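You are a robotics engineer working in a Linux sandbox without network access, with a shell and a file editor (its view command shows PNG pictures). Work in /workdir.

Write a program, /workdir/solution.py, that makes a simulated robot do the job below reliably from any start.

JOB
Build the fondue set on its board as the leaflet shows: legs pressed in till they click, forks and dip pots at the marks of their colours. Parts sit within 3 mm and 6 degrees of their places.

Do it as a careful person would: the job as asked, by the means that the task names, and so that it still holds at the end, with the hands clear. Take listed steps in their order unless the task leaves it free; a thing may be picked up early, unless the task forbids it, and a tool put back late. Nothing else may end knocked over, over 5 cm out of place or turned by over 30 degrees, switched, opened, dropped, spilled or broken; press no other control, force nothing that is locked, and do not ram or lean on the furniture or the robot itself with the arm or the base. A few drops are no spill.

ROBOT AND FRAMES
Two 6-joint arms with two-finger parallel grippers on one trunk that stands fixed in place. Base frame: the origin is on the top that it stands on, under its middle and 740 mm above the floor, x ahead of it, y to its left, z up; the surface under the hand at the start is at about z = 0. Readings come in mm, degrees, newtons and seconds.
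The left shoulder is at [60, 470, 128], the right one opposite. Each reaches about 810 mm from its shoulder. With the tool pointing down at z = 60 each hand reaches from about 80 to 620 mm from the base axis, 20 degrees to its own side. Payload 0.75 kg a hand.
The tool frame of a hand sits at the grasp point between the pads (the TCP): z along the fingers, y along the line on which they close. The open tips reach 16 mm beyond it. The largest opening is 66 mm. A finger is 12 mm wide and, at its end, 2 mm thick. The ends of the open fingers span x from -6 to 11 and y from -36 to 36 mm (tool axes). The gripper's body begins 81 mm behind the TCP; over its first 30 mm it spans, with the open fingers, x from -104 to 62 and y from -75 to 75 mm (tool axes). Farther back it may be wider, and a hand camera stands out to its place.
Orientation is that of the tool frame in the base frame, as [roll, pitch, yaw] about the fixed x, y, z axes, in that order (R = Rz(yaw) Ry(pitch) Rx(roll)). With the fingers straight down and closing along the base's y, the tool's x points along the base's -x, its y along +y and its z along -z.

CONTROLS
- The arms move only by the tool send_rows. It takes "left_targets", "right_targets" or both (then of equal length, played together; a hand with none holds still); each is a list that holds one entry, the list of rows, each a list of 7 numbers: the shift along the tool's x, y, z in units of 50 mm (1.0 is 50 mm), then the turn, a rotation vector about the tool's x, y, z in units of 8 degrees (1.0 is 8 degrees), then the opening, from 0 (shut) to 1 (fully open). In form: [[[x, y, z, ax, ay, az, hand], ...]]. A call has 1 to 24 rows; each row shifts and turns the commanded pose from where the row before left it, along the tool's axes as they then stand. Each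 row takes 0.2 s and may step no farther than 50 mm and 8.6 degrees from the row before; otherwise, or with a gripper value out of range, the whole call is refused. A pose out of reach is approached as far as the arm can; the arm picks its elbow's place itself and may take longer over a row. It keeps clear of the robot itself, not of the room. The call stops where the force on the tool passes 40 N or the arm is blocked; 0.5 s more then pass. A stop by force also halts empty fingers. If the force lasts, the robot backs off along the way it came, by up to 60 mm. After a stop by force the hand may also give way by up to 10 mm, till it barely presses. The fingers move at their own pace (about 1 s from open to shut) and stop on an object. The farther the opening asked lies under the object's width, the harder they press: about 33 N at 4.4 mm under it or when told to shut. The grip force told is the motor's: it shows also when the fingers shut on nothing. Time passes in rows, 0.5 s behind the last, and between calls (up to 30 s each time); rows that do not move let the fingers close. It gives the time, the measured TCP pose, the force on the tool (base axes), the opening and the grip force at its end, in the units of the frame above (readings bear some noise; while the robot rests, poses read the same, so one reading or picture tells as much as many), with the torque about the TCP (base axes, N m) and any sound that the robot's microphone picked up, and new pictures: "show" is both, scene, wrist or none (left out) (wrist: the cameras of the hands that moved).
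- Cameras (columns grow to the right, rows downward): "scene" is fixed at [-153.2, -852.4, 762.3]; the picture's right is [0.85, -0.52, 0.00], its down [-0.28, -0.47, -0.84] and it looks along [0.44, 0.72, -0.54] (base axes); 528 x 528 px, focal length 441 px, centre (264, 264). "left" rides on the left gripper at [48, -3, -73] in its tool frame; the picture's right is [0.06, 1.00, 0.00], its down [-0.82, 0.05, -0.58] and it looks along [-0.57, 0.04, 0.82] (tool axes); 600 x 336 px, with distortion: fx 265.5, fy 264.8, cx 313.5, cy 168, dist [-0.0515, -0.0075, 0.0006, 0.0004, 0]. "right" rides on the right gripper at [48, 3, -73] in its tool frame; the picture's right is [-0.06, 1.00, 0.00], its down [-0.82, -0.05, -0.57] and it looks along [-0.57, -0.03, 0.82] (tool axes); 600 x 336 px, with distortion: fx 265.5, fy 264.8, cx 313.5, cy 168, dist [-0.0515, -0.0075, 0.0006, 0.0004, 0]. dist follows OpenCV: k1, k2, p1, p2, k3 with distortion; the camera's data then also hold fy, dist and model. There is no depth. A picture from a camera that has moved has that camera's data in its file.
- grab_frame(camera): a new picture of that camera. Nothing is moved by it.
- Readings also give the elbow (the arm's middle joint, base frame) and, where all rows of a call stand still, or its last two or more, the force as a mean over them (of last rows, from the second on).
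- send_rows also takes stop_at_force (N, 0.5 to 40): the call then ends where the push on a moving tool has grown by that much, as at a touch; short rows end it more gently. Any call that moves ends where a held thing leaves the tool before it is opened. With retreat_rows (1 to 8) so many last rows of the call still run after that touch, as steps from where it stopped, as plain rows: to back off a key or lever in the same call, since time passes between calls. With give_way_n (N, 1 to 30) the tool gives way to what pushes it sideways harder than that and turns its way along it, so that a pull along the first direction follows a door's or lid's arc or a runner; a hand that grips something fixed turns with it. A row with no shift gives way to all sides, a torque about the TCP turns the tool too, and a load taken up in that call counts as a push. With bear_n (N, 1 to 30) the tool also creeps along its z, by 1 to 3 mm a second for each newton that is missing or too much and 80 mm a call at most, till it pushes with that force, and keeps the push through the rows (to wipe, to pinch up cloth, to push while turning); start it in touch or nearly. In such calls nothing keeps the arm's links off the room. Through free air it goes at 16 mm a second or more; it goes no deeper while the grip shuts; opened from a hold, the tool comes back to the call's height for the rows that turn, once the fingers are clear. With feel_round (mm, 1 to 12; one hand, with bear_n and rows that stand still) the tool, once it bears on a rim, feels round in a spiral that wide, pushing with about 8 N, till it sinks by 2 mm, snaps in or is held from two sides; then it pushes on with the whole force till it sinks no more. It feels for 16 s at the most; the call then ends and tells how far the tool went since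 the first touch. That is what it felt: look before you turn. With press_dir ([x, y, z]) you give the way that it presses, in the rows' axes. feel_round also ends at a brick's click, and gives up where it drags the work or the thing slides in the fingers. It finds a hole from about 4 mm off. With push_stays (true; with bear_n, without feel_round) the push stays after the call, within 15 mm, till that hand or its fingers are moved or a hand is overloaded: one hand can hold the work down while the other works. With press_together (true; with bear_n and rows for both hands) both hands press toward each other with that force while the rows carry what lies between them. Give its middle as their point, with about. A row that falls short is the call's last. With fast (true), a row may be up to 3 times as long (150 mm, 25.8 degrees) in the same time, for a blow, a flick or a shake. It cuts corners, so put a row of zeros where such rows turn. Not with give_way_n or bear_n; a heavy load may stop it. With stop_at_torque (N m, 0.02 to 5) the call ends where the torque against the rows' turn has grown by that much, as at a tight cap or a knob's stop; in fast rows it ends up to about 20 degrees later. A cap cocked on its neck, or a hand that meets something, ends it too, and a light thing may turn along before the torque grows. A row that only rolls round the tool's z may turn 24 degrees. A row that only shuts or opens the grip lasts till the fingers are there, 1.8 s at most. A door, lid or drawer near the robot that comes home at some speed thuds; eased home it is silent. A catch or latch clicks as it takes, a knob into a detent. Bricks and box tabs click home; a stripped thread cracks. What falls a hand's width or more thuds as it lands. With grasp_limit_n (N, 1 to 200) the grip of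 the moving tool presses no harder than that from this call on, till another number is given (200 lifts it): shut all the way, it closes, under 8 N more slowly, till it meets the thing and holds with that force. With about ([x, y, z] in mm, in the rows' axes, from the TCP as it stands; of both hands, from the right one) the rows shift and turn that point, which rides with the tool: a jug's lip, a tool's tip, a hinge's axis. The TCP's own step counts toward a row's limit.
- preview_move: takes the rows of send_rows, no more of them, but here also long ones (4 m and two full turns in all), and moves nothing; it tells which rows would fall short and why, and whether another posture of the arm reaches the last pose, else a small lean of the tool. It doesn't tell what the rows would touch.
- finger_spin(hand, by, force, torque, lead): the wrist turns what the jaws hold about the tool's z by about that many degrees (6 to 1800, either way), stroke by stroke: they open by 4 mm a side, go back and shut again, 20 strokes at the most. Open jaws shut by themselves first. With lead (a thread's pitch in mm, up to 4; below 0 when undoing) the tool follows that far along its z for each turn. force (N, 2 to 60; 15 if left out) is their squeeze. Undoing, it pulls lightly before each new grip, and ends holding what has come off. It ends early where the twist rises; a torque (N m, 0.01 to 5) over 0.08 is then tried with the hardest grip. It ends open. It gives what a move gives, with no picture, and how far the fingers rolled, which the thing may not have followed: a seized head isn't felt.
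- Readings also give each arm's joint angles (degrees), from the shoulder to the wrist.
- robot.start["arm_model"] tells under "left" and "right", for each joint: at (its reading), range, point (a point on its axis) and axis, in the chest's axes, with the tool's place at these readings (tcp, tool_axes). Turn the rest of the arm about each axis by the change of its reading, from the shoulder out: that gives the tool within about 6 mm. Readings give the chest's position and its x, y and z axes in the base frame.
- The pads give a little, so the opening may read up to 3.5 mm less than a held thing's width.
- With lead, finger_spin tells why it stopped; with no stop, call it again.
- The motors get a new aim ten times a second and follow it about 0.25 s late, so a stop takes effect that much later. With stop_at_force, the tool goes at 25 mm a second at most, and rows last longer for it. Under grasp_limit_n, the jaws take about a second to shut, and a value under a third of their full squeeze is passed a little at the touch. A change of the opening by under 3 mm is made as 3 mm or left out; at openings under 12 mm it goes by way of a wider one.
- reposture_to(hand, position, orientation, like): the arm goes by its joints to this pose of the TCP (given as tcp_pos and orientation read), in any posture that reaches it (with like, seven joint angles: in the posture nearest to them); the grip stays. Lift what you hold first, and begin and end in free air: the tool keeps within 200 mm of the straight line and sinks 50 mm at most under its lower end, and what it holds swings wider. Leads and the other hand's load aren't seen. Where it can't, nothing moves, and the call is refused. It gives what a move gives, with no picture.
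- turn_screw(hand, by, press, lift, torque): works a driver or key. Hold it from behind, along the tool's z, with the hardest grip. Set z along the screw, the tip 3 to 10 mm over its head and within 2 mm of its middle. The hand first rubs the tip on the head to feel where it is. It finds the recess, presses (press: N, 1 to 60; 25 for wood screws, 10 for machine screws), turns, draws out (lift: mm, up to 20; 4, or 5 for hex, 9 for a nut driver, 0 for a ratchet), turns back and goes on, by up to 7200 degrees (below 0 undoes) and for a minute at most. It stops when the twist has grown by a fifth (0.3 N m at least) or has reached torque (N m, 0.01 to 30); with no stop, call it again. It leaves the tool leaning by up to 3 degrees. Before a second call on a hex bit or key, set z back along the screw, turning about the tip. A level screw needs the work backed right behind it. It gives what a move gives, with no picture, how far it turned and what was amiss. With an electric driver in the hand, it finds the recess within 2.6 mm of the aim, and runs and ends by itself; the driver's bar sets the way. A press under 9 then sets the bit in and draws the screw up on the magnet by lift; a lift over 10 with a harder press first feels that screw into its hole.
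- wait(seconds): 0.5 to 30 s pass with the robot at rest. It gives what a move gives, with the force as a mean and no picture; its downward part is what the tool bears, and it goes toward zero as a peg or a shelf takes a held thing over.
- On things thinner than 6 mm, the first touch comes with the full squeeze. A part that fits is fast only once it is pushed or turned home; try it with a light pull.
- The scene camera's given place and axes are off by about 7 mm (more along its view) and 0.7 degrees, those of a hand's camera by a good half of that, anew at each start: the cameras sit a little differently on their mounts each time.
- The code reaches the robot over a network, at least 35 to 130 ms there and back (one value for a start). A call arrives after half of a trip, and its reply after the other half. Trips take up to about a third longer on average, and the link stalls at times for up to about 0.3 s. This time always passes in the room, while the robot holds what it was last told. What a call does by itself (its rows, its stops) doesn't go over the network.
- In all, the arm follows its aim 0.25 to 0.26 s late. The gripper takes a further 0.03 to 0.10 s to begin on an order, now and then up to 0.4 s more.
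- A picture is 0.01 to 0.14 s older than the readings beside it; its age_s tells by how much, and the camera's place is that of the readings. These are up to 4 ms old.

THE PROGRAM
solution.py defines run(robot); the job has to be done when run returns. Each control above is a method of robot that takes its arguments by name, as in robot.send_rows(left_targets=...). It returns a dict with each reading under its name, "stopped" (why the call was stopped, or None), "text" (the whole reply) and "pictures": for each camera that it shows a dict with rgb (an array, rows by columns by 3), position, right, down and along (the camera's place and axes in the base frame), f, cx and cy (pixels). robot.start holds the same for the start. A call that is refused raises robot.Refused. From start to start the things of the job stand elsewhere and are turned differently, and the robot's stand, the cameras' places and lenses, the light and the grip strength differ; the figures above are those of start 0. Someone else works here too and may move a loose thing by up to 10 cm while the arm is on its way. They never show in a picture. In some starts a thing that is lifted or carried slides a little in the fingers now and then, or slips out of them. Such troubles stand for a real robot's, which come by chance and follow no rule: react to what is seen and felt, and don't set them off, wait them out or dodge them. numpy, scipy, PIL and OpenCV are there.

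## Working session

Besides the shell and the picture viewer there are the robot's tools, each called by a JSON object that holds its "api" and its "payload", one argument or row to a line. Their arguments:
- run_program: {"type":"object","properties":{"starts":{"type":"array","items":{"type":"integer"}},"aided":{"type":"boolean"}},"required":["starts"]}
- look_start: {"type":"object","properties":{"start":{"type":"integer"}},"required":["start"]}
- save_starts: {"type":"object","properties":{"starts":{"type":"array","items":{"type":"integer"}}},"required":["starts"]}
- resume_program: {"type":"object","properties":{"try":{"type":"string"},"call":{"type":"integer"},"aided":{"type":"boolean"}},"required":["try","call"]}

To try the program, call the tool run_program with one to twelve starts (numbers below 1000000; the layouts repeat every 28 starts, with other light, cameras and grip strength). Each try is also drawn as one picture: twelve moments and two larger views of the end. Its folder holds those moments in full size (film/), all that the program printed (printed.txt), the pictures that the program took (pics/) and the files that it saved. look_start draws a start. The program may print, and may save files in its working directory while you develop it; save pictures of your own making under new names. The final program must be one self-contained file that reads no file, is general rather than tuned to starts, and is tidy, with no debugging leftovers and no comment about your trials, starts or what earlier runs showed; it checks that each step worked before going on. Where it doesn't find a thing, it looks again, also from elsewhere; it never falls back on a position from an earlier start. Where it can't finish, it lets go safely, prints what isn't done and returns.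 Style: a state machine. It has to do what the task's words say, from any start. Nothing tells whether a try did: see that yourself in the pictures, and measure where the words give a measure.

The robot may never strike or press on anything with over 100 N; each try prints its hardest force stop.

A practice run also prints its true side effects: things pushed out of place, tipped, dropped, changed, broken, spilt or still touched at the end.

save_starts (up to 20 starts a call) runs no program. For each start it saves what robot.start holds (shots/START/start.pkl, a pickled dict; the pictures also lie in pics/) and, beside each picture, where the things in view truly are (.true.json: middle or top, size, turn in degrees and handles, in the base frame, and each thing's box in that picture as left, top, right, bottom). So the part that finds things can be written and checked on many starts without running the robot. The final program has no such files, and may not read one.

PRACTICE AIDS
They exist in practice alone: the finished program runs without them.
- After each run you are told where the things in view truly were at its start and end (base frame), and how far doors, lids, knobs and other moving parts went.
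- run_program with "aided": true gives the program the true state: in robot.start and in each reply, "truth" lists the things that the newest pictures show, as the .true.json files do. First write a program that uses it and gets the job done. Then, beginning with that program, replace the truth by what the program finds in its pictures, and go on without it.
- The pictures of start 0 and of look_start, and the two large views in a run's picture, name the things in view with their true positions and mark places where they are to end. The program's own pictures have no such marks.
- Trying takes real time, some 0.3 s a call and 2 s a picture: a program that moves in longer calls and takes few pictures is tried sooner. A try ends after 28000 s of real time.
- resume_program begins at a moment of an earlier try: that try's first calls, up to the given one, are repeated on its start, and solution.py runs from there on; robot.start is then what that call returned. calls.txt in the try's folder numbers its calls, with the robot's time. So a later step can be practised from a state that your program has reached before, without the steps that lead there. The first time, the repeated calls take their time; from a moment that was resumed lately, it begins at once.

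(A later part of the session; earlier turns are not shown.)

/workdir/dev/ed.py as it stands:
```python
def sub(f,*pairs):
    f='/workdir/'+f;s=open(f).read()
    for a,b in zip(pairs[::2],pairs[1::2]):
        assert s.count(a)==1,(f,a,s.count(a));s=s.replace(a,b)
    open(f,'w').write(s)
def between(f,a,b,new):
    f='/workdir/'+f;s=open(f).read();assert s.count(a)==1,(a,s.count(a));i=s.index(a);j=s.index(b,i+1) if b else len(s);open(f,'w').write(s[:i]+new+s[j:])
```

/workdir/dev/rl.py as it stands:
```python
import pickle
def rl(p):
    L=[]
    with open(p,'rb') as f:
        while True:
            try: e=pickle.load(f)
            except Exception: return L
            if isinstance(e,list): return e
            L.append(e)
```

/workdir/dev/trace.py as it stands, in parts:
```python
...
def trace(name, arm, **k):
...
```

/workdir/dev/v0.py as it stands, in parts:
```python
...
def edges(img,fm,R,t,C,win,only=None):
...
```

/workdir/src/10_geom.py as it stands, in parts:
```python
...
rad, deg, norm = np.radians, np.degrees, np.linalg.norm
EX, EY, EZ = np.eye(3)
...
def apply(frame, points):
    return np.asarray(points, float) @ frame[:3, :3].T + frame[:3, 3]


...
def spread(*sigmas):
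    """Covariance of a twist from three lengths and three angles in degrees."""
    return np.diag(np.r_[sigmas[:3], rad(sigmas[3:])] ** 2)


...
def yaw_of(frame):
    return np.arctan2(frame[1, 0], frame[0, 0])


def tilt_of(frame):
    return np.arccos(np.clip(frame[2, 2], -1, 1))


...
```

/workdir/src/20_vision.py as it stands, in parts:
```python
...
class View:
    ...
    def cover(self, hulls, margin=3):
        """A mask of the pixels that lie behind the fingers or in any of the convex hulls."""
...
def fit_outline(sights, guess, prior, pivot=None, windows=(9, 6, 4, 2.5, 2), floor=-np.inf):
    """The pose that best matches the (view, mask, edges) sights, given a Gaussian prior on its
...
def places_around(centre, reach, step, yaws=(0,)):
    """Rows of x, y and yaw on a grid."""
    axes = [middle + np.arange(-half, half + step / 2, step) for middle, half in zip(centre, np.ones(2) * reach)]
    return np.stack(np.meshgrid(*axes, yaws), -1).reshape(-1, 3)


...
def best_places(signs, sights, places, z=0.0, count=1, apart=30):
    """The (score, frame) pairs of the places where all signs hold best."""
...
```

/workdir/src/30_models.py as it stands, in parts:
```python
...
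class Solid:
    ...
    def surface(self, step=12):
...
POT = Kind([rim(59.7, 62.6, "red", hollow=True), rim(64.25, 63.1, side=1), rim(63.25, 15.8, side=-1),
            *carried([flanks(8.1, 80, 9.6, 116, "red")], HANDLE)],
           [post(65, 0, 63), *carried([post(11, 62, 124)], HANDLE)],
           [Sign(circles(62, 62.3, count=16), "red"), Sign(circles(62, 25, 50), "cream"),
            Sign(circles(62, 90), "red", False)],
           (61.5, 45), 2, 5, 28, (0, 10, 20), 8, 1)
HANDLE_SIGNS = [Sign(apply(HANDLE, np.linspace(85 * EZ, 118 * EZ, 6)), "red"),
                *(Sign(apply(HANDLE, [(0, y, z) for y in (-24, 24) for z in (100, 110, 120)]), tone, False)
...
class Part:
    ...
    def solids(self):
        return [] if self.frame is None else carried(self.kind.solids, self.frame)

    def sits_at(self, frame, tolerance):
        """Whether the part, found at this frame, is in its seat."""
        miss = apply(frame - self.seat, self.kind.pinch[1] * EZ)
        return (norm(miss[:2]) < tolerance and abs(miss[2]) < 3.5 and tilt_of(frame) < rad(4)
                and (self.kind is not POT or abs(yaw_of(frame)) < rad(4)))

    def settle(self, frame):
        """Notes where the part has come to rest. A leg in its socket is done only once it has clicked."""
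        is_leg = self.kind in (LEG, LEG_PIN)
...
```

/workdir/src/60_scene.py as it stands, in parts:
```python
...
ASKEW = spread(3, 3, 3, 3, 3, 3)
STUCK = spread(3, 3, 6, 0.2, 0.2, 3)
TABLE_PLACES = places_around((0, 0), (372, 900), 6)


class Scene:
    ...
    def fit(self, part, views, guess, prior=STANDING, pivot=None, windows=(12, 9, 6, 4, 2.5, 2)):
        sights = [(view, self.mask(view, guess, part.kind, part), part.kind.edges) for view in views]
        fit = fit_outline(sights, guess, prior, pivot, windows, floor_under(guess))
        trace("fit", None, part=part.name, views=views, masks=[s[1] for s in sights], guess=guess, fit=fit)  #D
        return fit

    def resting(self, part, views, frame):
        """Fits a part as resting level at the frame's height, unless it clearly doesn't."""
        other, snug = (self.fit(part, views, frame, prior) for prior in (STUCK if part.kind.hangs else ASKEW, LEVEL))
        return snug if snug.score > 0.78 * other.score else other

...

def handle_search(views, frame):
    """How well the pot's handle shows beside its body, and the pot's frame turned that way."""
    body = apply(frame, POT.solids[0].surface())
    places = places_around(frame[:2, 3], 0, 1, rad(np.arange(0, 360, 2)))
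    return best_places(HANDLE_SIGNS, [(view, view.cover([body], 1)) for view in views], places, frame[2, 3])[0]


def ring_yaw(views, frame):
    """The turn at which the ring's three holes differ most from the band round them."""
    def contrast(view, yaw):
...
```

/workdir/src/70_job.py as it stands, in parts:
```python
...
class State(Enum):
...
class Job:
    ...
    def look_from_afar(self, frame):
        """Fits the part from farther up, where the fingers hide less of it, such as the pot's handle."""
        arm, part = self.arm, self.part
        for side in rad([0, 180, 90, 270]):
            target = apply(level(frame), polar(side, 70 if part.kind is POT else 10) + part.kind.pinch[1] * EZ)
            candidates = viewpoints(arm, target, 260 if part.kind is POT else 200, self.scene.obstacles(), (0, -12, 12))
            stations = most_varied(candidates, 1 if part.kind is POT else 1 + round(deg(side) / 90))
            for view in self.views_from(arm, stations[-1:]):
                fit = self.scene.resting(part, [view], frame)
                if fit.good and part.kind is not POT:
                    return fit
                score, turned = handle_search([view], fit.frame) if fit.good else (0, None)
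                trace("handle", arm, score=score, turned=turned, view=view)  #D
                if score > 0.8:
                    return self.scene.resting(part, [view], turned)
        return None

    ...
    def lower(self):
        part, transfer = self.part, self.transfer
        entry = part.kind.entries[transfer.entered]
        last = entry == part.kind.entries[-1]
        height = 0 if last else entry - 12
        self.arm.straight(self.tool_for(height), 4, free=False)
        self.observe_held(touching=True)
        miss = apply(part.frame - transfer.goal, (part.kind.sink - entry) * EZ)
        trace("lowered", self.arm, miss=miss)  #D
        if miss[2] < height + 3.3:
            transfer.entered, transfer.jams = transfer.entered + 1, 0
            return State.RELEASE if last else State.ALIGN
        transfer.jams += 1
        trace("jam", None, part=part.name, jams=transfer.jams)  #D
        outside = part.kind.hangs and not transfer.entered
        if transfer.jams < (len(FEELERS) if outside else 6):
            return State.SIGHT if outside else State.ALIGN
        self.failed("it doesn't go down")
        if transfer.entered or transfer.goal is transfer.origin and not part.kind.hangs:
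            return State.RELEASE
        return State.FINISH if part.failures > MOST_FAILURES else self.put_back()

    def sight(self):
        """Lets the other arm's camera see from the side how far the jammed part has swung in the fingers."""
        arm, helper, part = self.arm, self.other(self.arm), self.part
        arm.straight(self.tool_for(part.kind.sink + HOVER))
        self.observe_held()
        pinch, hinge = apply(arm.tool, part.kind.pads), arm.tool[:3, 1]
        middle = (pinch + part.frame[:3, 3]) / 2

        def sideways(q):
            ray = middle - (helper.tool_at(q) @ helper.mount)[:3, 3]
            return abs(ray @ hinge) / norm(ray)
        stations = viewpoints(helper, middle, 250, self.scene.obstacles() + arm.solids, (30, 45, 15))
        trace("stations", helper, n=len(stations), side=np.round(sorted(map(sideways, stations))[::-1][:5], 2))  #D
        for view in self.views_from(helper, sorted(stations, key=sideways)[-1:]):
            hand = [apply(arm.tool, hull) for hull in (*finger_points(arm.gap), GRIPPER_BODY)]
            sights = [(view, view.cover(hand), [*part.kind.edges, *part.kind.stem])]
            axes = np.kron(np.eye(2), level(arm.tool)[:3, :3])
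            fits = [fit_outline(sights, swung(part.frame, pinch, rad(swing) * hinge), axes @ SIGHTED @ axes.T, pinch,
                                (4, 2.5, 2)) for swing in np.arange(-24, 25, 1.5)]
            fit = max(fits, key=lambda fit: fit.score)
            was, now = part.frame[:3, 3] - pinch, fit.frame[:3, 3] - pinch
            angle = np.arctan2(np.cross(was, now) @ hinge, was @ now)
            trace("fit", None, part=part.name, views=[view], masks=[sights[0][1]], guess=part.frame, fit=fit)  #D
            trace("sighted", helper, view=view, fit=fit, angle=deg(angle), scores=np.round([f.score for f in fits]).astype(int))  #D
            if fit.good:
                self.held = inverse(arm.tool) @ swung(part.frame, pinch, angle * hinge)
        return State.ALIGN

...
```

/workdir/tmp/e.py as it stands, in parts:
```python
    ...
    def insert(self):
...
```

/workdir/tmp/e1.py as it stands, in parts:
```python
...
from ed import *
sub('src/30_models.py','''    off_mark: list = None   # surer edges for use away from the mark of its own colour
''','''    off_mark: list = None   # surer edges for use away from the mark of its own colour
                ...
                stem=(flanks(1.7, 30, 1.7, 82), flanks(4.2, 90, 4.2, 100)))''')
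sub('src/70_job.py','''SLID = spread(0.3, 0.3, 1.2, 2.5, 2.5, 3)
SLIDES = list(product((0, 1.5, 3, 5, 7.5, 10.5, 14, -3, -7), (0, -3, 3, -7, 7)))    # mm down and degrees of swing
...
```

```bash
cd /workdir && export OMP_NUM_THREADS=1 OPENBLAS_NUM_THREADS=1 && python3 - <<'EOF'
import sys; sys.path.insert(0,'dev')
from ed import *
sub('src/30_models.py',
'''        miss = apply(frame - self.seat, self.kind.pinch[1] * EZ)
        return (norm(miss[:2]) < tolerance and abs(miss[2]) < 3.5 and tilt_of(frame) < rad(4)
                and (self.kind is not POT or abs(yaw_of(frame)) < rad(4)))
''','''        miss = apply(frame - self.seat, self.kind.pinch[1] * EZ)
        if self.kind is POT and (abs(yaw_of(frame)) > rad(4)
                                 or norm(apply(frame - self.seat, POT_MIDDLE)[:2]) > tolerance + 0.2):
            return False
        return norm(miss[:2]) < tolerance and abs(miss[2]) < 3.5 and tilt_of(frame) < rad(4)
''',
'''HANDLE_SIGNS = [''','''POT_MIDDLE = (29, 0, 32)    # of its body and handle together
HANDLE_SIGNS = [''')
sub('src/60_scene.py',
'''def handle_search(views, frame):
    """How well the pot's handle shows beside its body, and the pot's frame turned that way."""
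    body = apply(frame, POT.solids[0].surface())
    places = places_around(frame[:2, 3], 0, 1, rad(np.arange(0, 360, 2)))
    return best_places(HANDLE_SIGNS, [(view, view.cover([body], 1)) for view in views], places, frame[2, 3])[0]
''','''def handle_search(views, frame):
    """Whether the pot's handle shows clearly, by its colour or its outline, and the frame turned its way."""
    sights = [(view, view.cover([apply(frame, POT.solids[0].surface())], 1)) for view in views]
    places = places_around(frame[:2, 3], 0, 1, rad(np.arange(0, 360, 2)))
    score, turned = best_places(HANDLE_SIGNS, sights, places, frame[2, 3])[0]
    outline = fit_outline([(*sight, POT.edges[3:]) for sight in sights], turned, SWIVELLED, windows=(6, 4, 2.5, 2))
    trace("handle", None, score=score, outline=outline.score, turned=turned, view=views[-1])  #D
    return score > 0.8 or score > 0.45 and outline.score > 16, turned
''',
'''STUCK = spread(3, 3, 6, 0.2, 0.2, 3)
''','''STUCK = spread(3, 3, 6, 0.2, 0.2, 3)
SWIVELLED = spread(0.5, 0.5, 0.5, 0.2, 0.2, 3)
''')
sub('src/70_job.py',
'''                score, turned = handle_search([view], fit.frame) if fit.good else (0, None)
                trace("handle", arm, score=score, turned=turned, view=view)  #D
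                if score > 0.8:
                    return self.scene.resting(part, [view], turned)
''','''                seen, turned = handle_search([view], fit.frame) if fit.good else (False, None)
                if seen:
                    return self.scene.resting(part, [view], turned)
''')
EOF
cat tmp/hd.py; cat tmp/x_sight.py; cat dev/build.py; cat dev/trace.py
```

```text
import sys;sys.path.insert(0,'/workdir/dev')
from lib import *
HE=POT.edges[3:];ims=[]
for r in sorted(glob.glob('runs/02[24]_*')):
    L=rl(r+'/log.pkl');H=[e for e in L if e['name']=='handle' and e['turned'] is not None];_,V=load(r[5:],[e['view'] for e in H]);o=[]
    for e in H:
        v=V[e['view']];v.eye=e['eye'];t=[t for t in v.e['truth'] if t['name']=='fondue pot'][0];ty=rad(t['yaw']+90);fr=e['turned']
        mask=v.cover([apply(fr,POT.solids[0].surface())],1)
        fits=[fit_outline([(v,mask,HE)],upright(*fr[:3,3],rad(a)),spread(.5,.5,.5,.2,.2,3),None,(6,4,2.5,2)) for a in range(0,360,5)]
        er=np.array([abs(deg(wrap(yaw_of(f.frame)-ty))) for f in fits]);sc=np.array([f.score for f in fits]);b=fits[np.argmax(sc*(er<4))]
        o.append(f"{e['score']:.2f}/{deg(wrap(yaw_of(fr)-ty)):.0f}:{b.score:.0f}of{b.shown}v{sc[er>6].max():.0f}")
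        if e['score']<.8: ims.append(draw(v,[(POT.edges,b.frame)],sc=1,label=e['view']))
    print(r[-2:],*o)
mont(ims,2)
def experiment(job):
    state = State.SIGHT
    while state is not State.CHOOSE:
        trace("state", None, state=state, job=job)
        state = getattr(job, state.name.lower())()
"""build.py final | dev [extra.py] [resume RUNDIR CALL [STATE]]"""
import sys,glob,re,pickle,base64
from rl import rl
src=''.join(open(f).read() for f in sorted(glob.glob('/workdir/src/*.py')));a=sys.argv[1:]
if a[0]=='final': src=''.join(l for l in src.splitlines(True) if not l.rstrip().endswith('#D'))
else:
    src+=open('/workdir/dev/trace.py').read()
    for x in a[1:]:
        if x.endswith('.py'): src+='\n'+open(x).read()
    if 'resume' in a:
        i=a.index('resume');L=rl(a[i+1]+'/log.pkl');c=int(a[i+2])
        es=[e for e in L if e['name']=='state' and e['call']==c and (len(a)<=i+3 or e['state']==a[i+3])];e=es[0]
        pic={s:dict(position=[0,0,0],right=[1,0,0],down=[0,1,0],along=[0,0,1]) for s in ('left','right')}
        src+=f"\nRESUME=({e['state']!r},{base64.b64encode(e['snap']).decode()!r},{c},{pic})\n";print('resume at',e['state'],e['part'],c)
compile(src,'solution.py','exec');open('/workdir/solution.py','w').write(src);print(len(src.splitlines()),'lines')


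# ---- dev only
import pickle as _pk, time as _tm, base64 as _b64, copy as _cp
_LAST = [{}]; _LOG = open('log.pkl', 'wb'); _CALLS = [0]; _T = [0.0]; _VIEWS = {}; _TXT = open('trace.txt', 'w')
np.set_printoptions(precision=2, suppress=True, linewidth=250)
def _vid(v):
    if not hasattr(v, 'vid'): v.vid = len(_VIEWS); _VIEWS[v.vid] = 1
    return v.vid
def _s(x):
    if isinstance(x, Fit): return f'[{x.frame[:3,3]} r{deg(turn_vector(x.frame[:3,:3]))} m{x.matched} s{x.share:.2f}]'
    if isinstance(x, np.ndarray) and x.shape == (4, 4): return f'[{x[:3,3]} r{deg(turn_vector(x[:3,:3]))}]'
    if isinstance(x, float): return f'{x:.2f}'
    return str(x)
def _snap(job):
    d = {k: v for k, v in vars(job).items() if k not in ('robot', 'arms', 'scene', 'views', 'part', 'transfer', 'view')}
    d['arms'] = [{k: v for k, v in vars(a).items() if k not in ('robot', 'reply', 'heard')} for a in job.arms]
    d['parts'] = [dict({k: v for k, v in vars(p).items() if k not in ('kind', 'seat', 'stored')}, pin=p.kind is LEG_PIN) for p in job.scene.parts]
    d['scene'] = {k: [vars(s) for s in v] for k, v in dict(job.scene.fixtures, surroundings=job.scene.surroundings).items() if k != 'board'}
    if getattr(job, 'part', None): d['part'] = job.scene.parts.index(job.part)
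    if getattr(job, 'transfer', None): d['transfer'] = dict(vars(job.transfer), arm=job.arms.index(job.transfer.arm))
    return _pk.dumps(d)
def _restore(job, blob):
    d = _pk.loads(blob)
    for a, e in zip(job.arms, d.pop('arms')): vars(a).update(e)
    for p, e in zip(job.scene.parts, d.pop('parts')):
        if e.pop('pin', 0): p.kind = LEG_PIN
        vars(p).update(e)
    sc = {k: [Solid(**s) for s in v] for k, v in d.pop('scene').items()}; job.scene.surroundings = sc.pop('surroundings'); job.scene.fixtures.update(sc)
    if 'part' in d: d['part'] = job.scene.parts[d['part']]
    if 'transfer' in d: d['transfer'] = Transfer(**dict(d['transfer'], arm=job.arms[d['transfer']['arm']]))
    vars(job).update(d)
def trace(name, arm, **k):
    e = dict(name=name, call=_CALLS[0], t=_T[0], side=arm and arm.side); txt = None
    if arm is not None: e.update(q=arm.q.copy(), aim=arm.aim.copy(), tool=arm.tool, gap=arm.gap, way=arm.way.copy(), drift=arm.drift.copy(), mount=arm.mount)
    if name == 'state':
        job = k.pop('job'); e['snap'] = _snap(job); k['state'] = k['state'].name; txt = f"===== {k['state']} {getattr(getattr(job, 'part', None), 'name', '')} cpu {_tm.process_time():.0f}"; e['part'] = getattr(getattr(job, 'part', None), 'name', '')
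    if name == 'send':
        r = arm.reply; extra = [l for l in r['text'].split('\n') if not l.startswith(('left', 'right', 'chest', 't:', 'stops so'))]; e['force'] = arm.reading('force'); e['torque'] = arm.reading('ft_torque'); e['gf'] = arm.reading('grasp_force'); e['text'] = extra
        txt = f"send {k} {r['stopped']} {extra} tcp {arm.tool[:3,3]} F {e['force']} gap {arm.gap}" if extra or r['stopped'] or k['options'] or norm(e['force']) > 25 else ''
    if name == 'follow': txt = f"  follow {arm.tool[:3,3]} dq {deg(k['at']-arm.q)} way {''.join('-+'[w] if m else '.' for w, m in zip(arm.way, k['moved']))} F {arm.reading('force')}"
    if name == 'look':
        v = k['view']; e['pic'] = dict(k.pop('pic')); e['gains'] = v.gains; e['truth'] = _LAST[0].get('truth'); txt = ''
        e['pic']['rgb'] = cv2.imencode('.png', e['pic']['rgb'])[1]
    if name == 'calib': txt = f"calib {k['x'][:3]} {deg(k['x'][3:11])} {k['x'][11:14]} {deg(k['x'][14:])} rms {np.sqrt(np.mean(k['res'][17:]**2)):.2f}"
    if name == 'correct': txt = f"correct v{_vid(k['view'])} m{k['fit'].matched} s{k['fit'].share:.2f} {twist_between(k['tool'], inverse(k['fit'].frame) @ k['tool']) * np.r_[1,1,1,57.3,57.3,57.3]} drift {deg(arm.drift)}"
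    if name == 'settled': txt = f"settled {k['miss'][:3]} {deg(k['miss'][3:])} tries {k['tries']}"
    if 'view' in k: e['eye'] = k['view'].eye; k['view'] = _vid(k['view'])
    if 'views' in k: e['eyes'] = [v.eye for v in k['views']]; k['views'] = [_vid(v) for v in k['views']]
    if 'masks' in k: e['masks'] = [np.packbits(m) for m in k.pop('masks')]
    if txt is None: txt = name + ' ' + ' '.join(f'{a}={_s(b)}' for a, b in k.items())
    if txt: _TXT.write(f"{_CALLS[0]} {_T[0]:.0f} {(e['side'] or ' ')[0]} {txt}\n"); _TXT.flush()
    e.update({a: (dict(vars(b), share=b.share) if isinstance(b, Fit) else b) for a, b in k.items()}); _pk.dump(e, _LOG); _LOG.flush()
class _Robot:
    def __init__(s, r): s.r = r; s.start = r.start; s.Refused = r.Refused
    def __getattr__(s, n):
        def f(**k):
            _CALLS[0] += 1; r = getattr(s.r, n)(**k); _T[0] = r.get('t', _T[0]); _LAST[0] = r; return r
        return f
_run = run
def run(robot):
    try:
        r = _Robot(robot)
        if 'RESUME' in globals():
            job = Job.__new__(Job); st = dict(robot.start); r.start = dict(st, pictures=RESUME[3]); Job.__init__(job, r); _restore(job, _b64.b64decode(RESUME[1])); _CALLS[0] = RESUME[2]
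            if 'experiment' in globals(): experiment(job)
            else: job.run(State[RESUME[0]])
        elif 'experiment' in globals(): experiment(Job(r))
        else: _run(r)
    except Exception:
        import traceback; _TXT.write(traceback.format_exc()); print(traceback.format_exc()[-900:])
    finally:
        import resource; _TXT.write(f'rss {resource.getrusage(0).ru_maxrss // 1000} MB cpu {_tm.process_time():.0f}\n'); _TXT.flush()
```

```bash
cd /workdir && export OMP_NUM_THREADS=1 OPENBLAS_NUM_THREADS=1 && grep -n "jam " runs/02[24]*/trace.txt | grep leg | cut -c1-120; grep "^20[0-9] " runs/024_start77/trace.txt | grep "=====\|lowered\|jam" | cut -c1-140;  python3 dev/build.py dev tmp/x_sight.py resume runs/024_start77 206 ALIGN
```

```text
runs/022_start62/trace.txt:605:209 376   jam part=leg 1 jams=1
runs/024_start77/trace.txt:500:206 369   jam part=leg 1 jams=1
runs/024_start77/trace.txt:876:369 620   jam part=leg 3 jams=1
runs/024_start77/trace.txt:894:375 628   jam part=leg 3 jams=2
204 366   ===== LOWER leg 1 cpu 34
206 369 l lowered miss=[1.11 1.63 3.31]
206 369   jam part=leg 1 jams=1
206 369   ===== ALIGN leg 1 cpu 34
resume at ALIGN leg 1 206
1956 lines
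```

{"api": "resume_program", "payload": {
  "try": "024_start77",
  "call": 206,
  "aided": true
}}

```text
start 77: the program ran to its end; ended at 401 s after 21 calls; force stops 0; side effects: none; picture: runs/026_start77/film.png
truly, at the start (base frame, mm): red fondue fork middle [372.0, 311.0, 106.0], turned -72.0 degrees; yellow fondue fork middle [408.0, 364.0, 106.0], turned -72.0 degrees; green fondue fork middle [420.0, 326.0, 106.0], turned -72.0 degrees; blue fondue fork middle [313.0, 334.0, 106.0], turned -72.0 degrees; white fondue fork middle [325.0, 296.0, 106.0], turned -72.0 degrees; purple fondue fork middle [360.0, 349.0, 106.0], turned -72.0 degrees; trivet ring middle [250.0, 109.0, 21.0], turned -102.0 degrees; spirit burner middle [525.0, 124.0, 18.0], turned -171.0 degrees; brass snuffer middle [385.0, 121.0, 12.0], turned -87.0 degrees; fondue pot middle [164.0, -649.0, 32.0], turned 165.0 degrees; fondue pot lid middle [626.0, -585.0, 20.0], turned -26.0 degrees; green dip pot middle [416.0, -541.0, 19.0], turned 102.0 degrees; yellow dip pot middle [223.0, -484.0, 19.0], turned -66.0 degrees; blue dip pot middle [320.0, -469.0, 19.0], turned -75.0 degrees; burner stand leg middle [328.0, 251.0, 53.0], turned -72.0 degrees; burner stand leg middle [386.0, 269.0, 53.0], turned -72.0 degrees
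truly, at the end (base frame, mm): red fondue fork middle [372.0, 311.0, 106.0], turned -72.0 degrees; yellow fondue fork middle [408.0, 364.0, 106.0], turned -72.0 degrees; green fondue fork middle [420.0, 326.0, 106.0], turned -72.0 degrees; blue fondue fork middle [313.0, 334.0, 106.0], turned -72.0 degrees; white fondue fork middle [325.0, 296.0, 106.0], turned -72.0 degrees; purple fondue fork middle [360.0, 349.0, 106.0], turned -72.0 degrees; trivet ring middle [250.0, 109.0, 21.0], turned -102.0 degrees; spirit burner middle [321.0, -200.0, 29.0], turned 128.0 degrees; brass snuffer middle [321.0, -199.0, 52.0], turned -176.0 degrees; fondue pot middle [164.0, -649.0, 32.0], turned 165.0 degrees; fondue pot lid middle [626.0, -585.0, 20.0], turned -26.0 degrees; green dip pot middle [416.0, -541.0, 19.0], turned 102.0 degrees; yellow dip pot middle [223.0, -484.0, 19.0], turned -66.0 degrees; blue dip pot middle [320.0, -469.0, 19.0], turned -75.0 degrees; burner stand leg middle [328.0, 251.0, 53.0], turned -72.0 degrees; burner stand leg middle [386.0, 269.0, 53.0], turned -72.0 degrees
```

```bash
cd /workdir && grep -v "follow\|correct" runs/026_start77/trace.txt | cut -c1-230 | tail -30; cat runs/026_start77/printed.txt | tail; cat dev/pics.py
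```

```text
208 371 r path short=-4.80 effort=6 rise=470.56
212 381   fit part=leg 1 views=[1] guess=[[ 48.6  136.53 150.9 ] r[  -0.17    0.31 -135.39]] fit=[[ 51.03 133.23 151.42] r[   0.36   -3.06 -135.36] m26 s0.90]
212 381 r sighted view=1 fit=[[ 51.03 133.23 151.42] r[   0.36   -3.06 -135.36] m26 s0.90] angle=-3.78 scores=[ 8  8  9  5  5  5  6  6  6 23 24 24 25 25 25 25 25 25  1  3  4  5  5  4  4 10 11 10 11  9  7  4  5]
212 381   ===== ALIGN leg 1 cpu 1
214 384 l held change=[-0.   -0.04 -0.01  0.02  0.   -0.01] slid=[ 1.23 -0.2   2.45  0.19 -0.11 -0.03] scores=[33.16 36.57  0.69  0.74] took=False at=[ 52.61 136.44 145.6 ] view=2
214 384   fit part=leg 1 views=[2] guess=[[ 52.64 136.46 145.59] r[   0.47   -0.59 -134.94]] fit=[[ 52.61 136.44 145.6 ] r[   0.44   -0.6  -134.94] m35 s0.69]
214 384 l aligned miss=[ 2.61  1.44 26.6 ]
216 386 l held change=[ 0.   -0.01 -0.01  0.    0.   -0.  ] slid=[ 0.38 -0.1  -0.54  0.25  0.15  0.1 ] scores=[33.19 35.8   0.69  0.73] took=False at=[ 48.61 134.69 135.55] view=3
216 386   fit part=leg 1 views=[3] guess=[[ 48.62 134.69 135.54] r[  -0.22    0.42 -134.96]] fit=[[ 48.61 134.69 135.55] r[  -0.23    0.42 -134.96] m35 s0.69]
216 386 l aligned miss=[-1.39 -0.31 16.55]
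218 389 l held change=[ 0.    0.   -0.01 -0.    0.    0.  ] slid=[ 1.25 -0.01  2.28 -0.09 -0.08 -0.04] scores=[31.87 36.09  0.67  0.72] took=False at=[ 49.09 133.14 135.06] view=4
218 389   fit part=leg 1 views=[4] guess=[[ 49.09 133.14 135.06] r[   0.07   -0.07 -135.42]] fit=[[ 49.09 133.14 135.06] r[   0.07   -0.06 -135.42] m34 s0.67]
218 389 l aligned miss=[-0.91 -1.86 16.06]
220 392 l held change=[ 0.    0.01 -0.01 -0.    0.    0.  ] slid=[ 1.2  -0.01  2.6  -0.07 -0.14 -0.1 ] scores=[32.87 36.18  0.67  0.74] took=False at=[ 48.01 134.14 137.43] view=5
220 392   fit part=leg 1 views=[5] guess=[[ 48.   134.13 137.42] r[  -0.4     0.23 -134.96]] fit=[[ 48.01 134.14 137.43] r[  -0.39    0.23 -134.97] m34 s0.67]
220 392 l aligned miss=[-1.99 -0.86 18.43]
221 394 l send {'rows': 9, 'options': {}} None [] tcp [ 50.35 135.42 205.43] F [ 10.9 -21.9   5.5] gap 11.8
222 394 l held change=[ 0.    0.01 -0.    0.    0.    0.  ] slid=[ 1.31  0.04  2.42 -0.08 -0.08  0.04] scores=[32.04 34.45  0.63  0.7 ] took=False at=[ 50.61 135.04 137.1 ] view=6
222 394   fit part=leg 1 views=[6] guess=[[ 50.61 135.04 137.1 ] r[   0.42    0.11 -134.97]] fit=[[ 50.61 135.04 137.1 ] r[   0.42    0.11 -134.97] m32 s0.63]
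222 394 l aligned miss=[ 0.61  0.04 18.1 ]
222 394   ===== LOWER leg 1 cpu 2
224 396 l held change=[-0.    0.   -0.01  0.01  0.   -0.  ] slid=[ 1.83 -0.19 -1.27  0.34  2.04  0.01] scores=[33.73 46.5   0.67  0.92] took=True at=[ 49.71 134.32 119.96] view=7
224 396   fit part=leg 1 views=[7] guess=[[ 49.71 134.31 119.95] r[   0.04   -0.03 -135.23]] fit=[[ 48.43 136.14 120.03] r[  -0.66    2.51 -135.4 ] m47 s0.92]
224 396 l lowered miss=[-1.57  1.14  1.03]
224 396   ===== RELEASE leg 1 cpu 2
226 401   ===== VERIFY leg 1 cpu 2
227 401   fit part=leg 1 views=[8] guess=[[ 50. 135. 119.] r[  -0.   -0. -135.]] fit=[[ 48.82 135.61 119.78] r[  -0.02   -0.01 -135.  ] m71 s0.88]
227 401   fit part=leg 1 views=[8] guess=[[ 50. 135. 119.] r[  -0.   -0. -135.]] fit=[[ 49.06 135.19 119.21] r[  -0.04    0.13 -135.  ] m71 s0.88]
227 401   verify part=leg 1 miss=[-0.86  0.1   0.21  0.08  0.07  0.  ] heard=[]
rss 112 MB cpu 2
"""pics.py cols scale x0,y0,x1,y1(in the upright picture) RUN:view,view ... : crops with the last fit drawn"""
import sys;sys.path.insert(0,'/workdir/dev')
from lib import *
cols=int(sys.argv[1]);sc=float(sys.argv[2]);x0,y0,x1,y1=[int(float(x)*sc) for x in sys.argv[3].split(',')];K={p.name:p.kind for p in parts_in_order()};ims=[]
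for a in sys.argv[4:]:
    run,ids=a.split(':');ids=[int(i) for i in ids.split(',')];L,V=load(run,ids)
    for k in ids:
        v=V[k];F=[e for e in L if e['name']=='fit' and k in e['views']];v.rgb=255*(np.clip(v.rgb,0,255)/255)**.75;it=[];lab=f'{run[9:]}:{k}'
        if F and not os.environ.get('RAW'):
            e=F[-1];v.eye=e['eyes'][e['views'].index(k)];it=[(K[e['part']].edges,e['fit']['frame'])];lab+=f" m{e['fit']['matched']} s{e['fit']['share']:.2f}"
        im=draw(v,it,sc)[y0:y1,x0:x1].copy();cv2.putText(im,lab,(3,13),0,.45,(0,255,255),1);ims.append(im)
if os.path.exists('/workdir/tmp/a.png'): os.remove('/workdir/tmp/a.png')
mont(ims,cols)
```

```bash
cd /workdir && export OMP_NUM_THREADS=1 OPENBLAS_NUM_THREADS=1 && grep -E "^(19[0-9]|20[0-9]|21[0-6]) " runs/024_start77/trace.txt | grep "held\|=====\|lowered\|aligned\|verify" | cut -c1-200; head -8 runs/026_start77/trace.txt | cut -c1-200; python3 dev/pics.py 1 2 0,0,600,336 026_start77:1
```

```text
193 348 l held change=[ 0.7  -0.49 -0.11  0.33  0.18 -0.07] slid=[ 0.7  -0.49 -0.11  0.33  0.18 -0.07] scores=[44.9  44.9   0.92  0.92] took=False at=[123.26 487.29  10.25] view=75
193 348   ===== LIFT leg 1 cpu 33
195 350 l held change=[ 0.02  0.01  0.   -0.01  0.01  0.01] slid=[ 0.25  0.16 -0.09 -0.35  0.21 -0.02] scores=[36.51 37.86  0.75  0.76] took=False at=[124.16 486.28  40.65] view=76
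195 350   ===== CARRY leg 1 cpu 33
198 359 l held change=[ 0.01 -0.   -0.01 -0.02  0.01  0.01] slid=[ 0.17  0.07 -0.14 -0.18  0.16 -0.02] scores=[41.97 42.87  0.88  0.88] took=False at=[ 47.55 136.34 147.18] view=77
198 359   ===== ALIGN leg 1 cpu 34
200 361 l held change=[ 0.02  0.    0.   -0.01  0.    0.01] slid=[ 0.11  0.09  0.   -0.16 -0.01  0.  ] scores=[42.5  43.49  0.88  0.9 ] took=False at=[ 51.05 134.2  136.52] view=78
200 361 l aligned miss=[ 1.05 -0.8  17.52]
202 364 l held change=[ 0.01  0.01 -0.   -0.01  0.    0.01] slid=[ 0.09  0.13 -0.09 -0.24  0.07  0.01] scores=[42.46 43.15  0.86  0.88] took=False at=[ 51.11 135.57 136.81] view=79
202 364 l aligned miss=[ 1.11  0.57 17.81]
204 366 l held change=[ 0.01  0.02 -0.01 -0.01  0.01  0.01] slid=[ 0.11  0.13 -0.08 -0.21  0.07  0.03] scores=[43.45 43.71  0.9   0.9 ] took=False at=[ 50.27 135.09 138.98] view=80
204 366 l aligned miss=[ 0.27  0.09 19.98]
204 366   ===== LOWER leg 1 cpu 34
206 369 l held change=[ 0.01 -0.08 -0.01  0.02  0.01 -0.02] slid=[ 0.53 -0.19 -0.43  0.13  0.53 -0.08] scores=[40.04 43.7   0.88  0.87] took=False at=[ 51.11 136.63 122.31] view=81
206 369 l lowered miss=[1.11 1.63 3.31]
206 369   ===== ALIGN leg 1 cpu 34
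208 372 l held change=[-0.   -0.05  0.    0.02 -0.   -0.02] slid=[-1.17 -0.23  0.82  0.26 -1.36 -0.06] scores=[37.73 43.95  0.78  0.88] took=False at=[ 49.64 135.39 141.68] view=82
208 372 l aligned miss=[-0.36  0.39 22.68]
210 374 l held change=[-0.   -0.05  0.01  0.01 -0.   -0.01] slid=[-1.06 -0.14  0.75  0.08 -1.19 -0.09] scores=[37.42 43.24  0.78  0.88] took=False at=[ 51.4  136.88 138.21] view=83
210 374 l aligned miss=[ 1.4   1.88 19.21]
212 377 l held change=[-0.01 -0.03  0.    0.02 -0.   -0.01] slid=[-1.15 -0.12  0.81  0.19 -1.34  0.01] scores=[37.71 42.47  0.8   0.86] took=False at=[ 51.09 134.22 140.33] view=84
212 377 l aligned miss=[ 1.09 -0.78 21.33]
214 380 l held change=[-0.01 -0.03  0.    0.01 -0.   -0.01] slid=[-1.14 -0.11  0.83  0.17 -1.37  0.01] scores=[36.04 42.48  0.75  0.86] took=False at=[ 51.47 135.47 135.11] view=85
214 380 l aligned miss=[ 1.47  0.47 16.11]
216 383 l held change=[-0.01 -0.01  0.    0.01 -0.   -0.01] slid=[-1.09 -0.09  0.76  0.1  -1.26 -0.02] scores=[36.7  41.83  0.76  0.84] took=False at=[ 50.73 136.03 136.36] view=86
216 383 l aligned miss=[ 0.73  1.03 17.36]
206 0   ===== SIGHT leg 1 cpu 1
207 371 l   follow [ 48.71 137.28 219.  ] dq [-0.09  0.29 -0.61  0.4   0.06 -0.56] way .+--++ F [-10.6  16.8  -8. ]
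208 371 l correct v0 m444 s0.91 [-0.12 -0.04 -0.28  0.04  0.05  0.04] drift [-0.05  0.04 -0.08  0.13  0.11 -0.12]
208 371 l held change=[-0.01 -0.07 -0.    0.03 -0.   -0.03] slid=[-0.84 -0.29  0.55  0.14 -0.22 -0.31] scores=[34.57 38.13  0.71  0.78] took=False at=[ 48.6  136.53 150.9 ] view=0
208 371   fit part=leg 1 views=[0] guess=[[ 48.66 136.57 150.9 ] r[  -0.11    0.32 -135.39]] fit=[[ 48.6  136.53 150.9 ] r[  -0.17    0.31 -135.39] m36 s0.71]
208 371 r stations n=3 side=[0.91 0.88 0.88]
208 371 r path short=-4.80 effort=6 rise=470.56
210 379 r   follow [-70.05  66.78 262.77] dq [ 0.02  0.04 -0.27  0.04  0.03 -0.21] way -++--+ F [-0.9  0.3  5.6]
```

View /workdir/tmp/a.png

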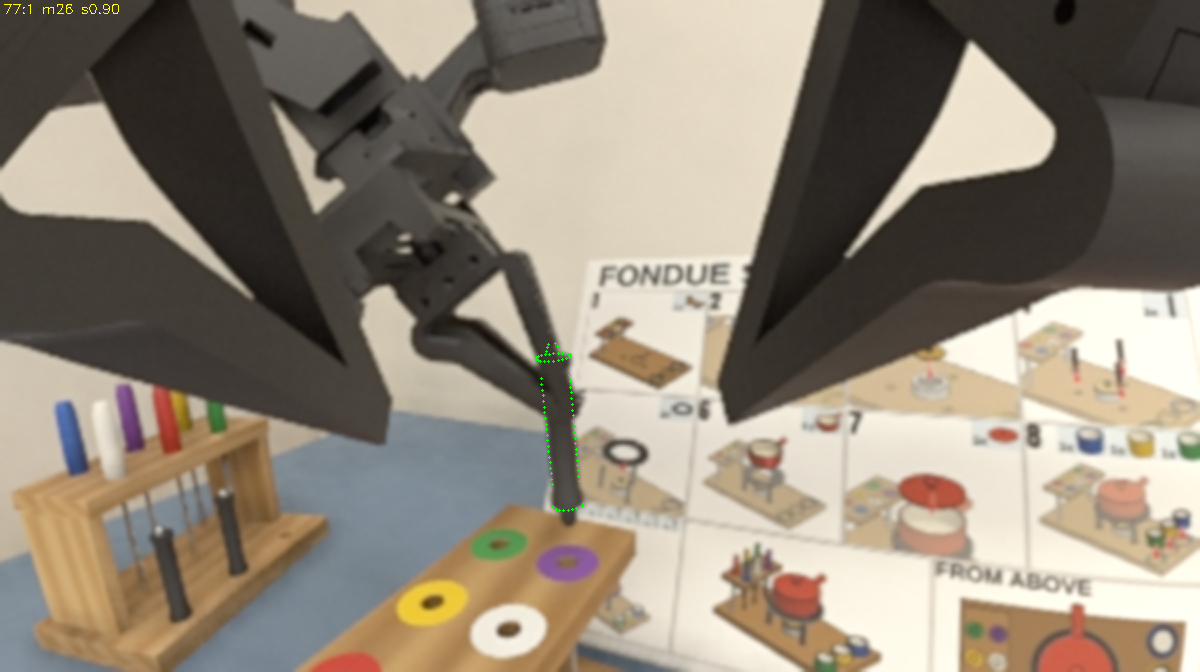

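```bash
cd /workdir && diff <(sed -n '/def observe_held/,/def look_from_afar/p' tmp/src_022/70_job.py | grep -v '#D') <(sed -n '/def observe_held/,/def look_from_afar/p' src/70_job.py | grep -v '#D'); grep -n "^SLID\|^SWUNG\|^SLIPPED\|^SWINGS" tmp/src_022/70_job.py; grep -h "held.*took=True" -B6 runs/02[24]_*/trace.txt | grep -A8 "===== [A-Z]* leg" | grep "took=True\|=====" | cut -c1-190 | head -30
```

```text
1,2c1,3
<     def observe_held(self, just_gripped=False):
<         """Looks at the part between the fingers, and notes how it lies there."""
---
>     def observe_held(self, just_gripped=False, touching=False):
>         """Looks at the part between the fingers, and notes how it lies there. A part that hangs from them
>         may slide at any time, but swings only where it touches something."""
11c12,15
<         sights = [(view, self.scene.mask(view, expected, part.kind, part), part.kind.edges)]
---
>         off_mark = part.kind.off_mark and norm((expected - part.seat)[:2, 3]) > 100
>         edges = part.kind.off_mark if off_mark else part.kind.edges
>         sights = [(view, self.scene.mask(view, expected, part.kind, part), edges)]
>         windows = (8, 6, 4, 2.5, 2) if just_gripped and off_mark else (4, 2.5, 2)
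14,15c18,19
<             guess = nudged(pose(pinch), np.r_[-down * EZ, rad(swing) * hinge]) @ pose(-pinch) @ expected
<             return fit_outline(sights, guess, axes @ prior @ axes.T, pinch, (4, 2.5, 2), floor_under(guess))
---
>             guess = shifted(swung(expected, pinch, rad(swing) * hinge), -down * EZ)
>             return fit_outline(sights, guess, axes @ prior @ axes.T, pinch, windows, floor_under(guess))
21c25,27
<         slid = fit if just_gripped else max((fitted(SLID, *slide) for slide in SLIDES), key=merit)
---
>         hangs_free = part.kind.hangs and not (touching or self.transfer.entered)
>         changes = product([SLID], SLIDES, [0]) if hangs_free else product([SWUNG], SLIDES, SWINGS)
>         slid = fit if just_gripped else max((fitted(*change) for change in changes), key=merit)
14:SLID = spread(0.3, 0.3, 1.2, 2.5, 2.5, 3)
15:SLIDES = list(product((0, 1.5, 3, 5, 7.5, 10.5, 14, -3, -7), (0, -3, 3, -7, 7)))    # mm down and degrees of swing
174 307   ===== CARRY leg 2 cpu 30
177 318 l held change=[ 0.    0.04 -0.01 -0.01  0.    0.01] slid=[ 0.17 -0.15 -1.27  0.32  0.54 -0.09] scores=[31.6  44.58  0.63  0.9 ] took=True at=[-34.52 -57.94  45.1 ] view=67
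183 326   ===== LOWER leg 2 cpu 32
185 328 l held change=[-0.   -0.03 -0.01 -0.    0.   -0.  ] slid=[ 1.21 -0.15 -0.89 -0.04  1.33 -0.15] scores=[35.35 45.79  0.73  0.92] took=True at=[-32.14 -57.71  12.45] view=71
291 500   ===== LIFT pot cpu 43
207 373   ===== LOWER leg 1 cpu 38
209 376 l held change=[ 0.  0. -0. -0.  0.  0.] slid=[ 3.54  0.19 -3.07 -0.23  4.29  0.11] scores=[27.85 45.29  0.62  0.91] took=True at=[70.95 -2.98 22.41] view=82
276 488   ===== LIFT leg 2 cpu 44
278 491 r held change=[-0.02  0.04 -0.01 -0.01 -0.    0.01] slid=[-0.72  0.01 -0.3   0.07 -0.62  0.07] scores=[26.25 32.65  0.66  0.75] took=True at=[ -3.09 133.87 151.19] view=106
396 676   ===== LIFT pot cpu 55
214 385   ===== LIFT leg 1 cpu 36
216 388 l held change=[-0.   -0.03 -0.    0.01 -0.   -0.01] slid=[ 0.15 -0.16 -1.08  0.09  0.7  -0.14] scores=[33.27 39.98  0.67  0.79] took=True at=[ 21.63 509.86  39.96] view=89
311 553   ===== LOWER leg 2 cpu 45
313 556 r held change=[-0.    0.02  0.   -0.01 -0.    0.  ] slid=[ 2.41  0.37 -0.15 -0.37  2.32  0.14] scores=[22.17 28.27  0.56  0.73] took=True at=[-32.73 -57.47  12.82] view=125
190 346   ===== LOWER leg 2 cpu 33
192 349 l held change=[-0.    0.08 -0.01 -0.03  0.    0.01] slid=[ 1.46  0.15 -0.94 -0.13  1.67  0.1 ] scores=[31.51 42.7   0.62  0.88] took=True at=[-33.01 -58.02  12.86] view=75
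296 522   ===== LIFT pot cpu 44
196 370   ===== LOWER leg 2 cpu 31
198 373 l held change=[ 0.    0.   -0.01  0.01  0.   -0.01] slid=[ 2.13 -0.25 -1.49  0.24  2.3  -0.08] scores=[31.39 45.75  0.65  0.9 ] took=True at=[-32.31 -58.7   12.91] view=73
234 433   ===== CARRY leg 3 cpu 33
237 440 l held change=[ 0.    0.   -0.   -0.01  0.    0.01] slid=[ 1.34 -0.02  1.56  0.04  0.14 -0.  ] scores=[30.87 41.77  0.63  0.83] took=True at=[-34.82  55.88  44.21] view=83
203 345   ===== LOWER leg 2 cpu 33
205 348 l held change=[ 0.    0.19 -0.01 -0.07  0.    0.04] slid=[ 1.81  0.24 -1.04 -0.19  1.94  0.13] scores=[33.02 45.44  0.65  0.94] took=True at=[-33.02 -57.84  12.98] view=79
316 515   ===== LIFT pot cpu 47
190 348   ===== CARRY leg 2 cpu 32
193 358 l held change=[ 0.02  0.1   0.01 -0.04  0.    0.04] slid=[ 0.34  0.35  0.23 -0.36  0.16  0.19] scores=[35.88 44.57  0.71  0.87] took=True at=[-33.61 -55.5   41.5 ] view=71
137 262   ===== CARRY leg 1 cpu 27
140 271 l held change=[ 0.01 -0.03 -0.01  0.02  0.01 -0.01] slid=[ 0.2  -0.2  -0.81  0.31  0.45 -0.13] scores=[35.45 42.19  0.69  0.83] took=True at=[63.08 -1.05 45.24] view=55
241 436   ===== CARRY leg 3 cpu 33
244 443 l held change=[ 0.01 -0.13 -0.    0.05  0.01 -0.04] slid=[ 0.39 -0.46 -0.72  0.49  0.55 -0.25] scores=[33.47 41.32  0.69  0.82] took=True at=[-36.1   57.83  42.19] view=88
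```

```bash
cd /workdir && export OMP_NUM_THREADS=1 OPENBLAS_NUM_THREADS=1 && python3 - <<'EOF'
import sys; sys.path.insert(0,'dev')
from ed import *
sub('src/70_job.py',
'''        """Looks at the part between the fingers, and notes how it lies there. A part that hangs from them
        may slide at any time, but swings only where it touches something."""''',
'''        """Looks at the part between the fingers, and notes how it lies there. A fork, whose long stem is
        out of sight, is taken to swing only where it touches something."""''',
'''        hangs_free = part.kind.hangs and not (touching or self.transfer.entered)''',
'''        hangs_free = part.kind.stem and not (touching or self.transfer.entered)''',
'''            return State.SIGHT if outside else State.ALIGN''',
'''            return State.SIGHT if outside and part.kind.stem else State.ALIGN''',
'''how far the jammed part has swung''','''how far a jammed fork has swung''')
EOF
python3 dev/build.py dev
```

```text
1948 lines
```

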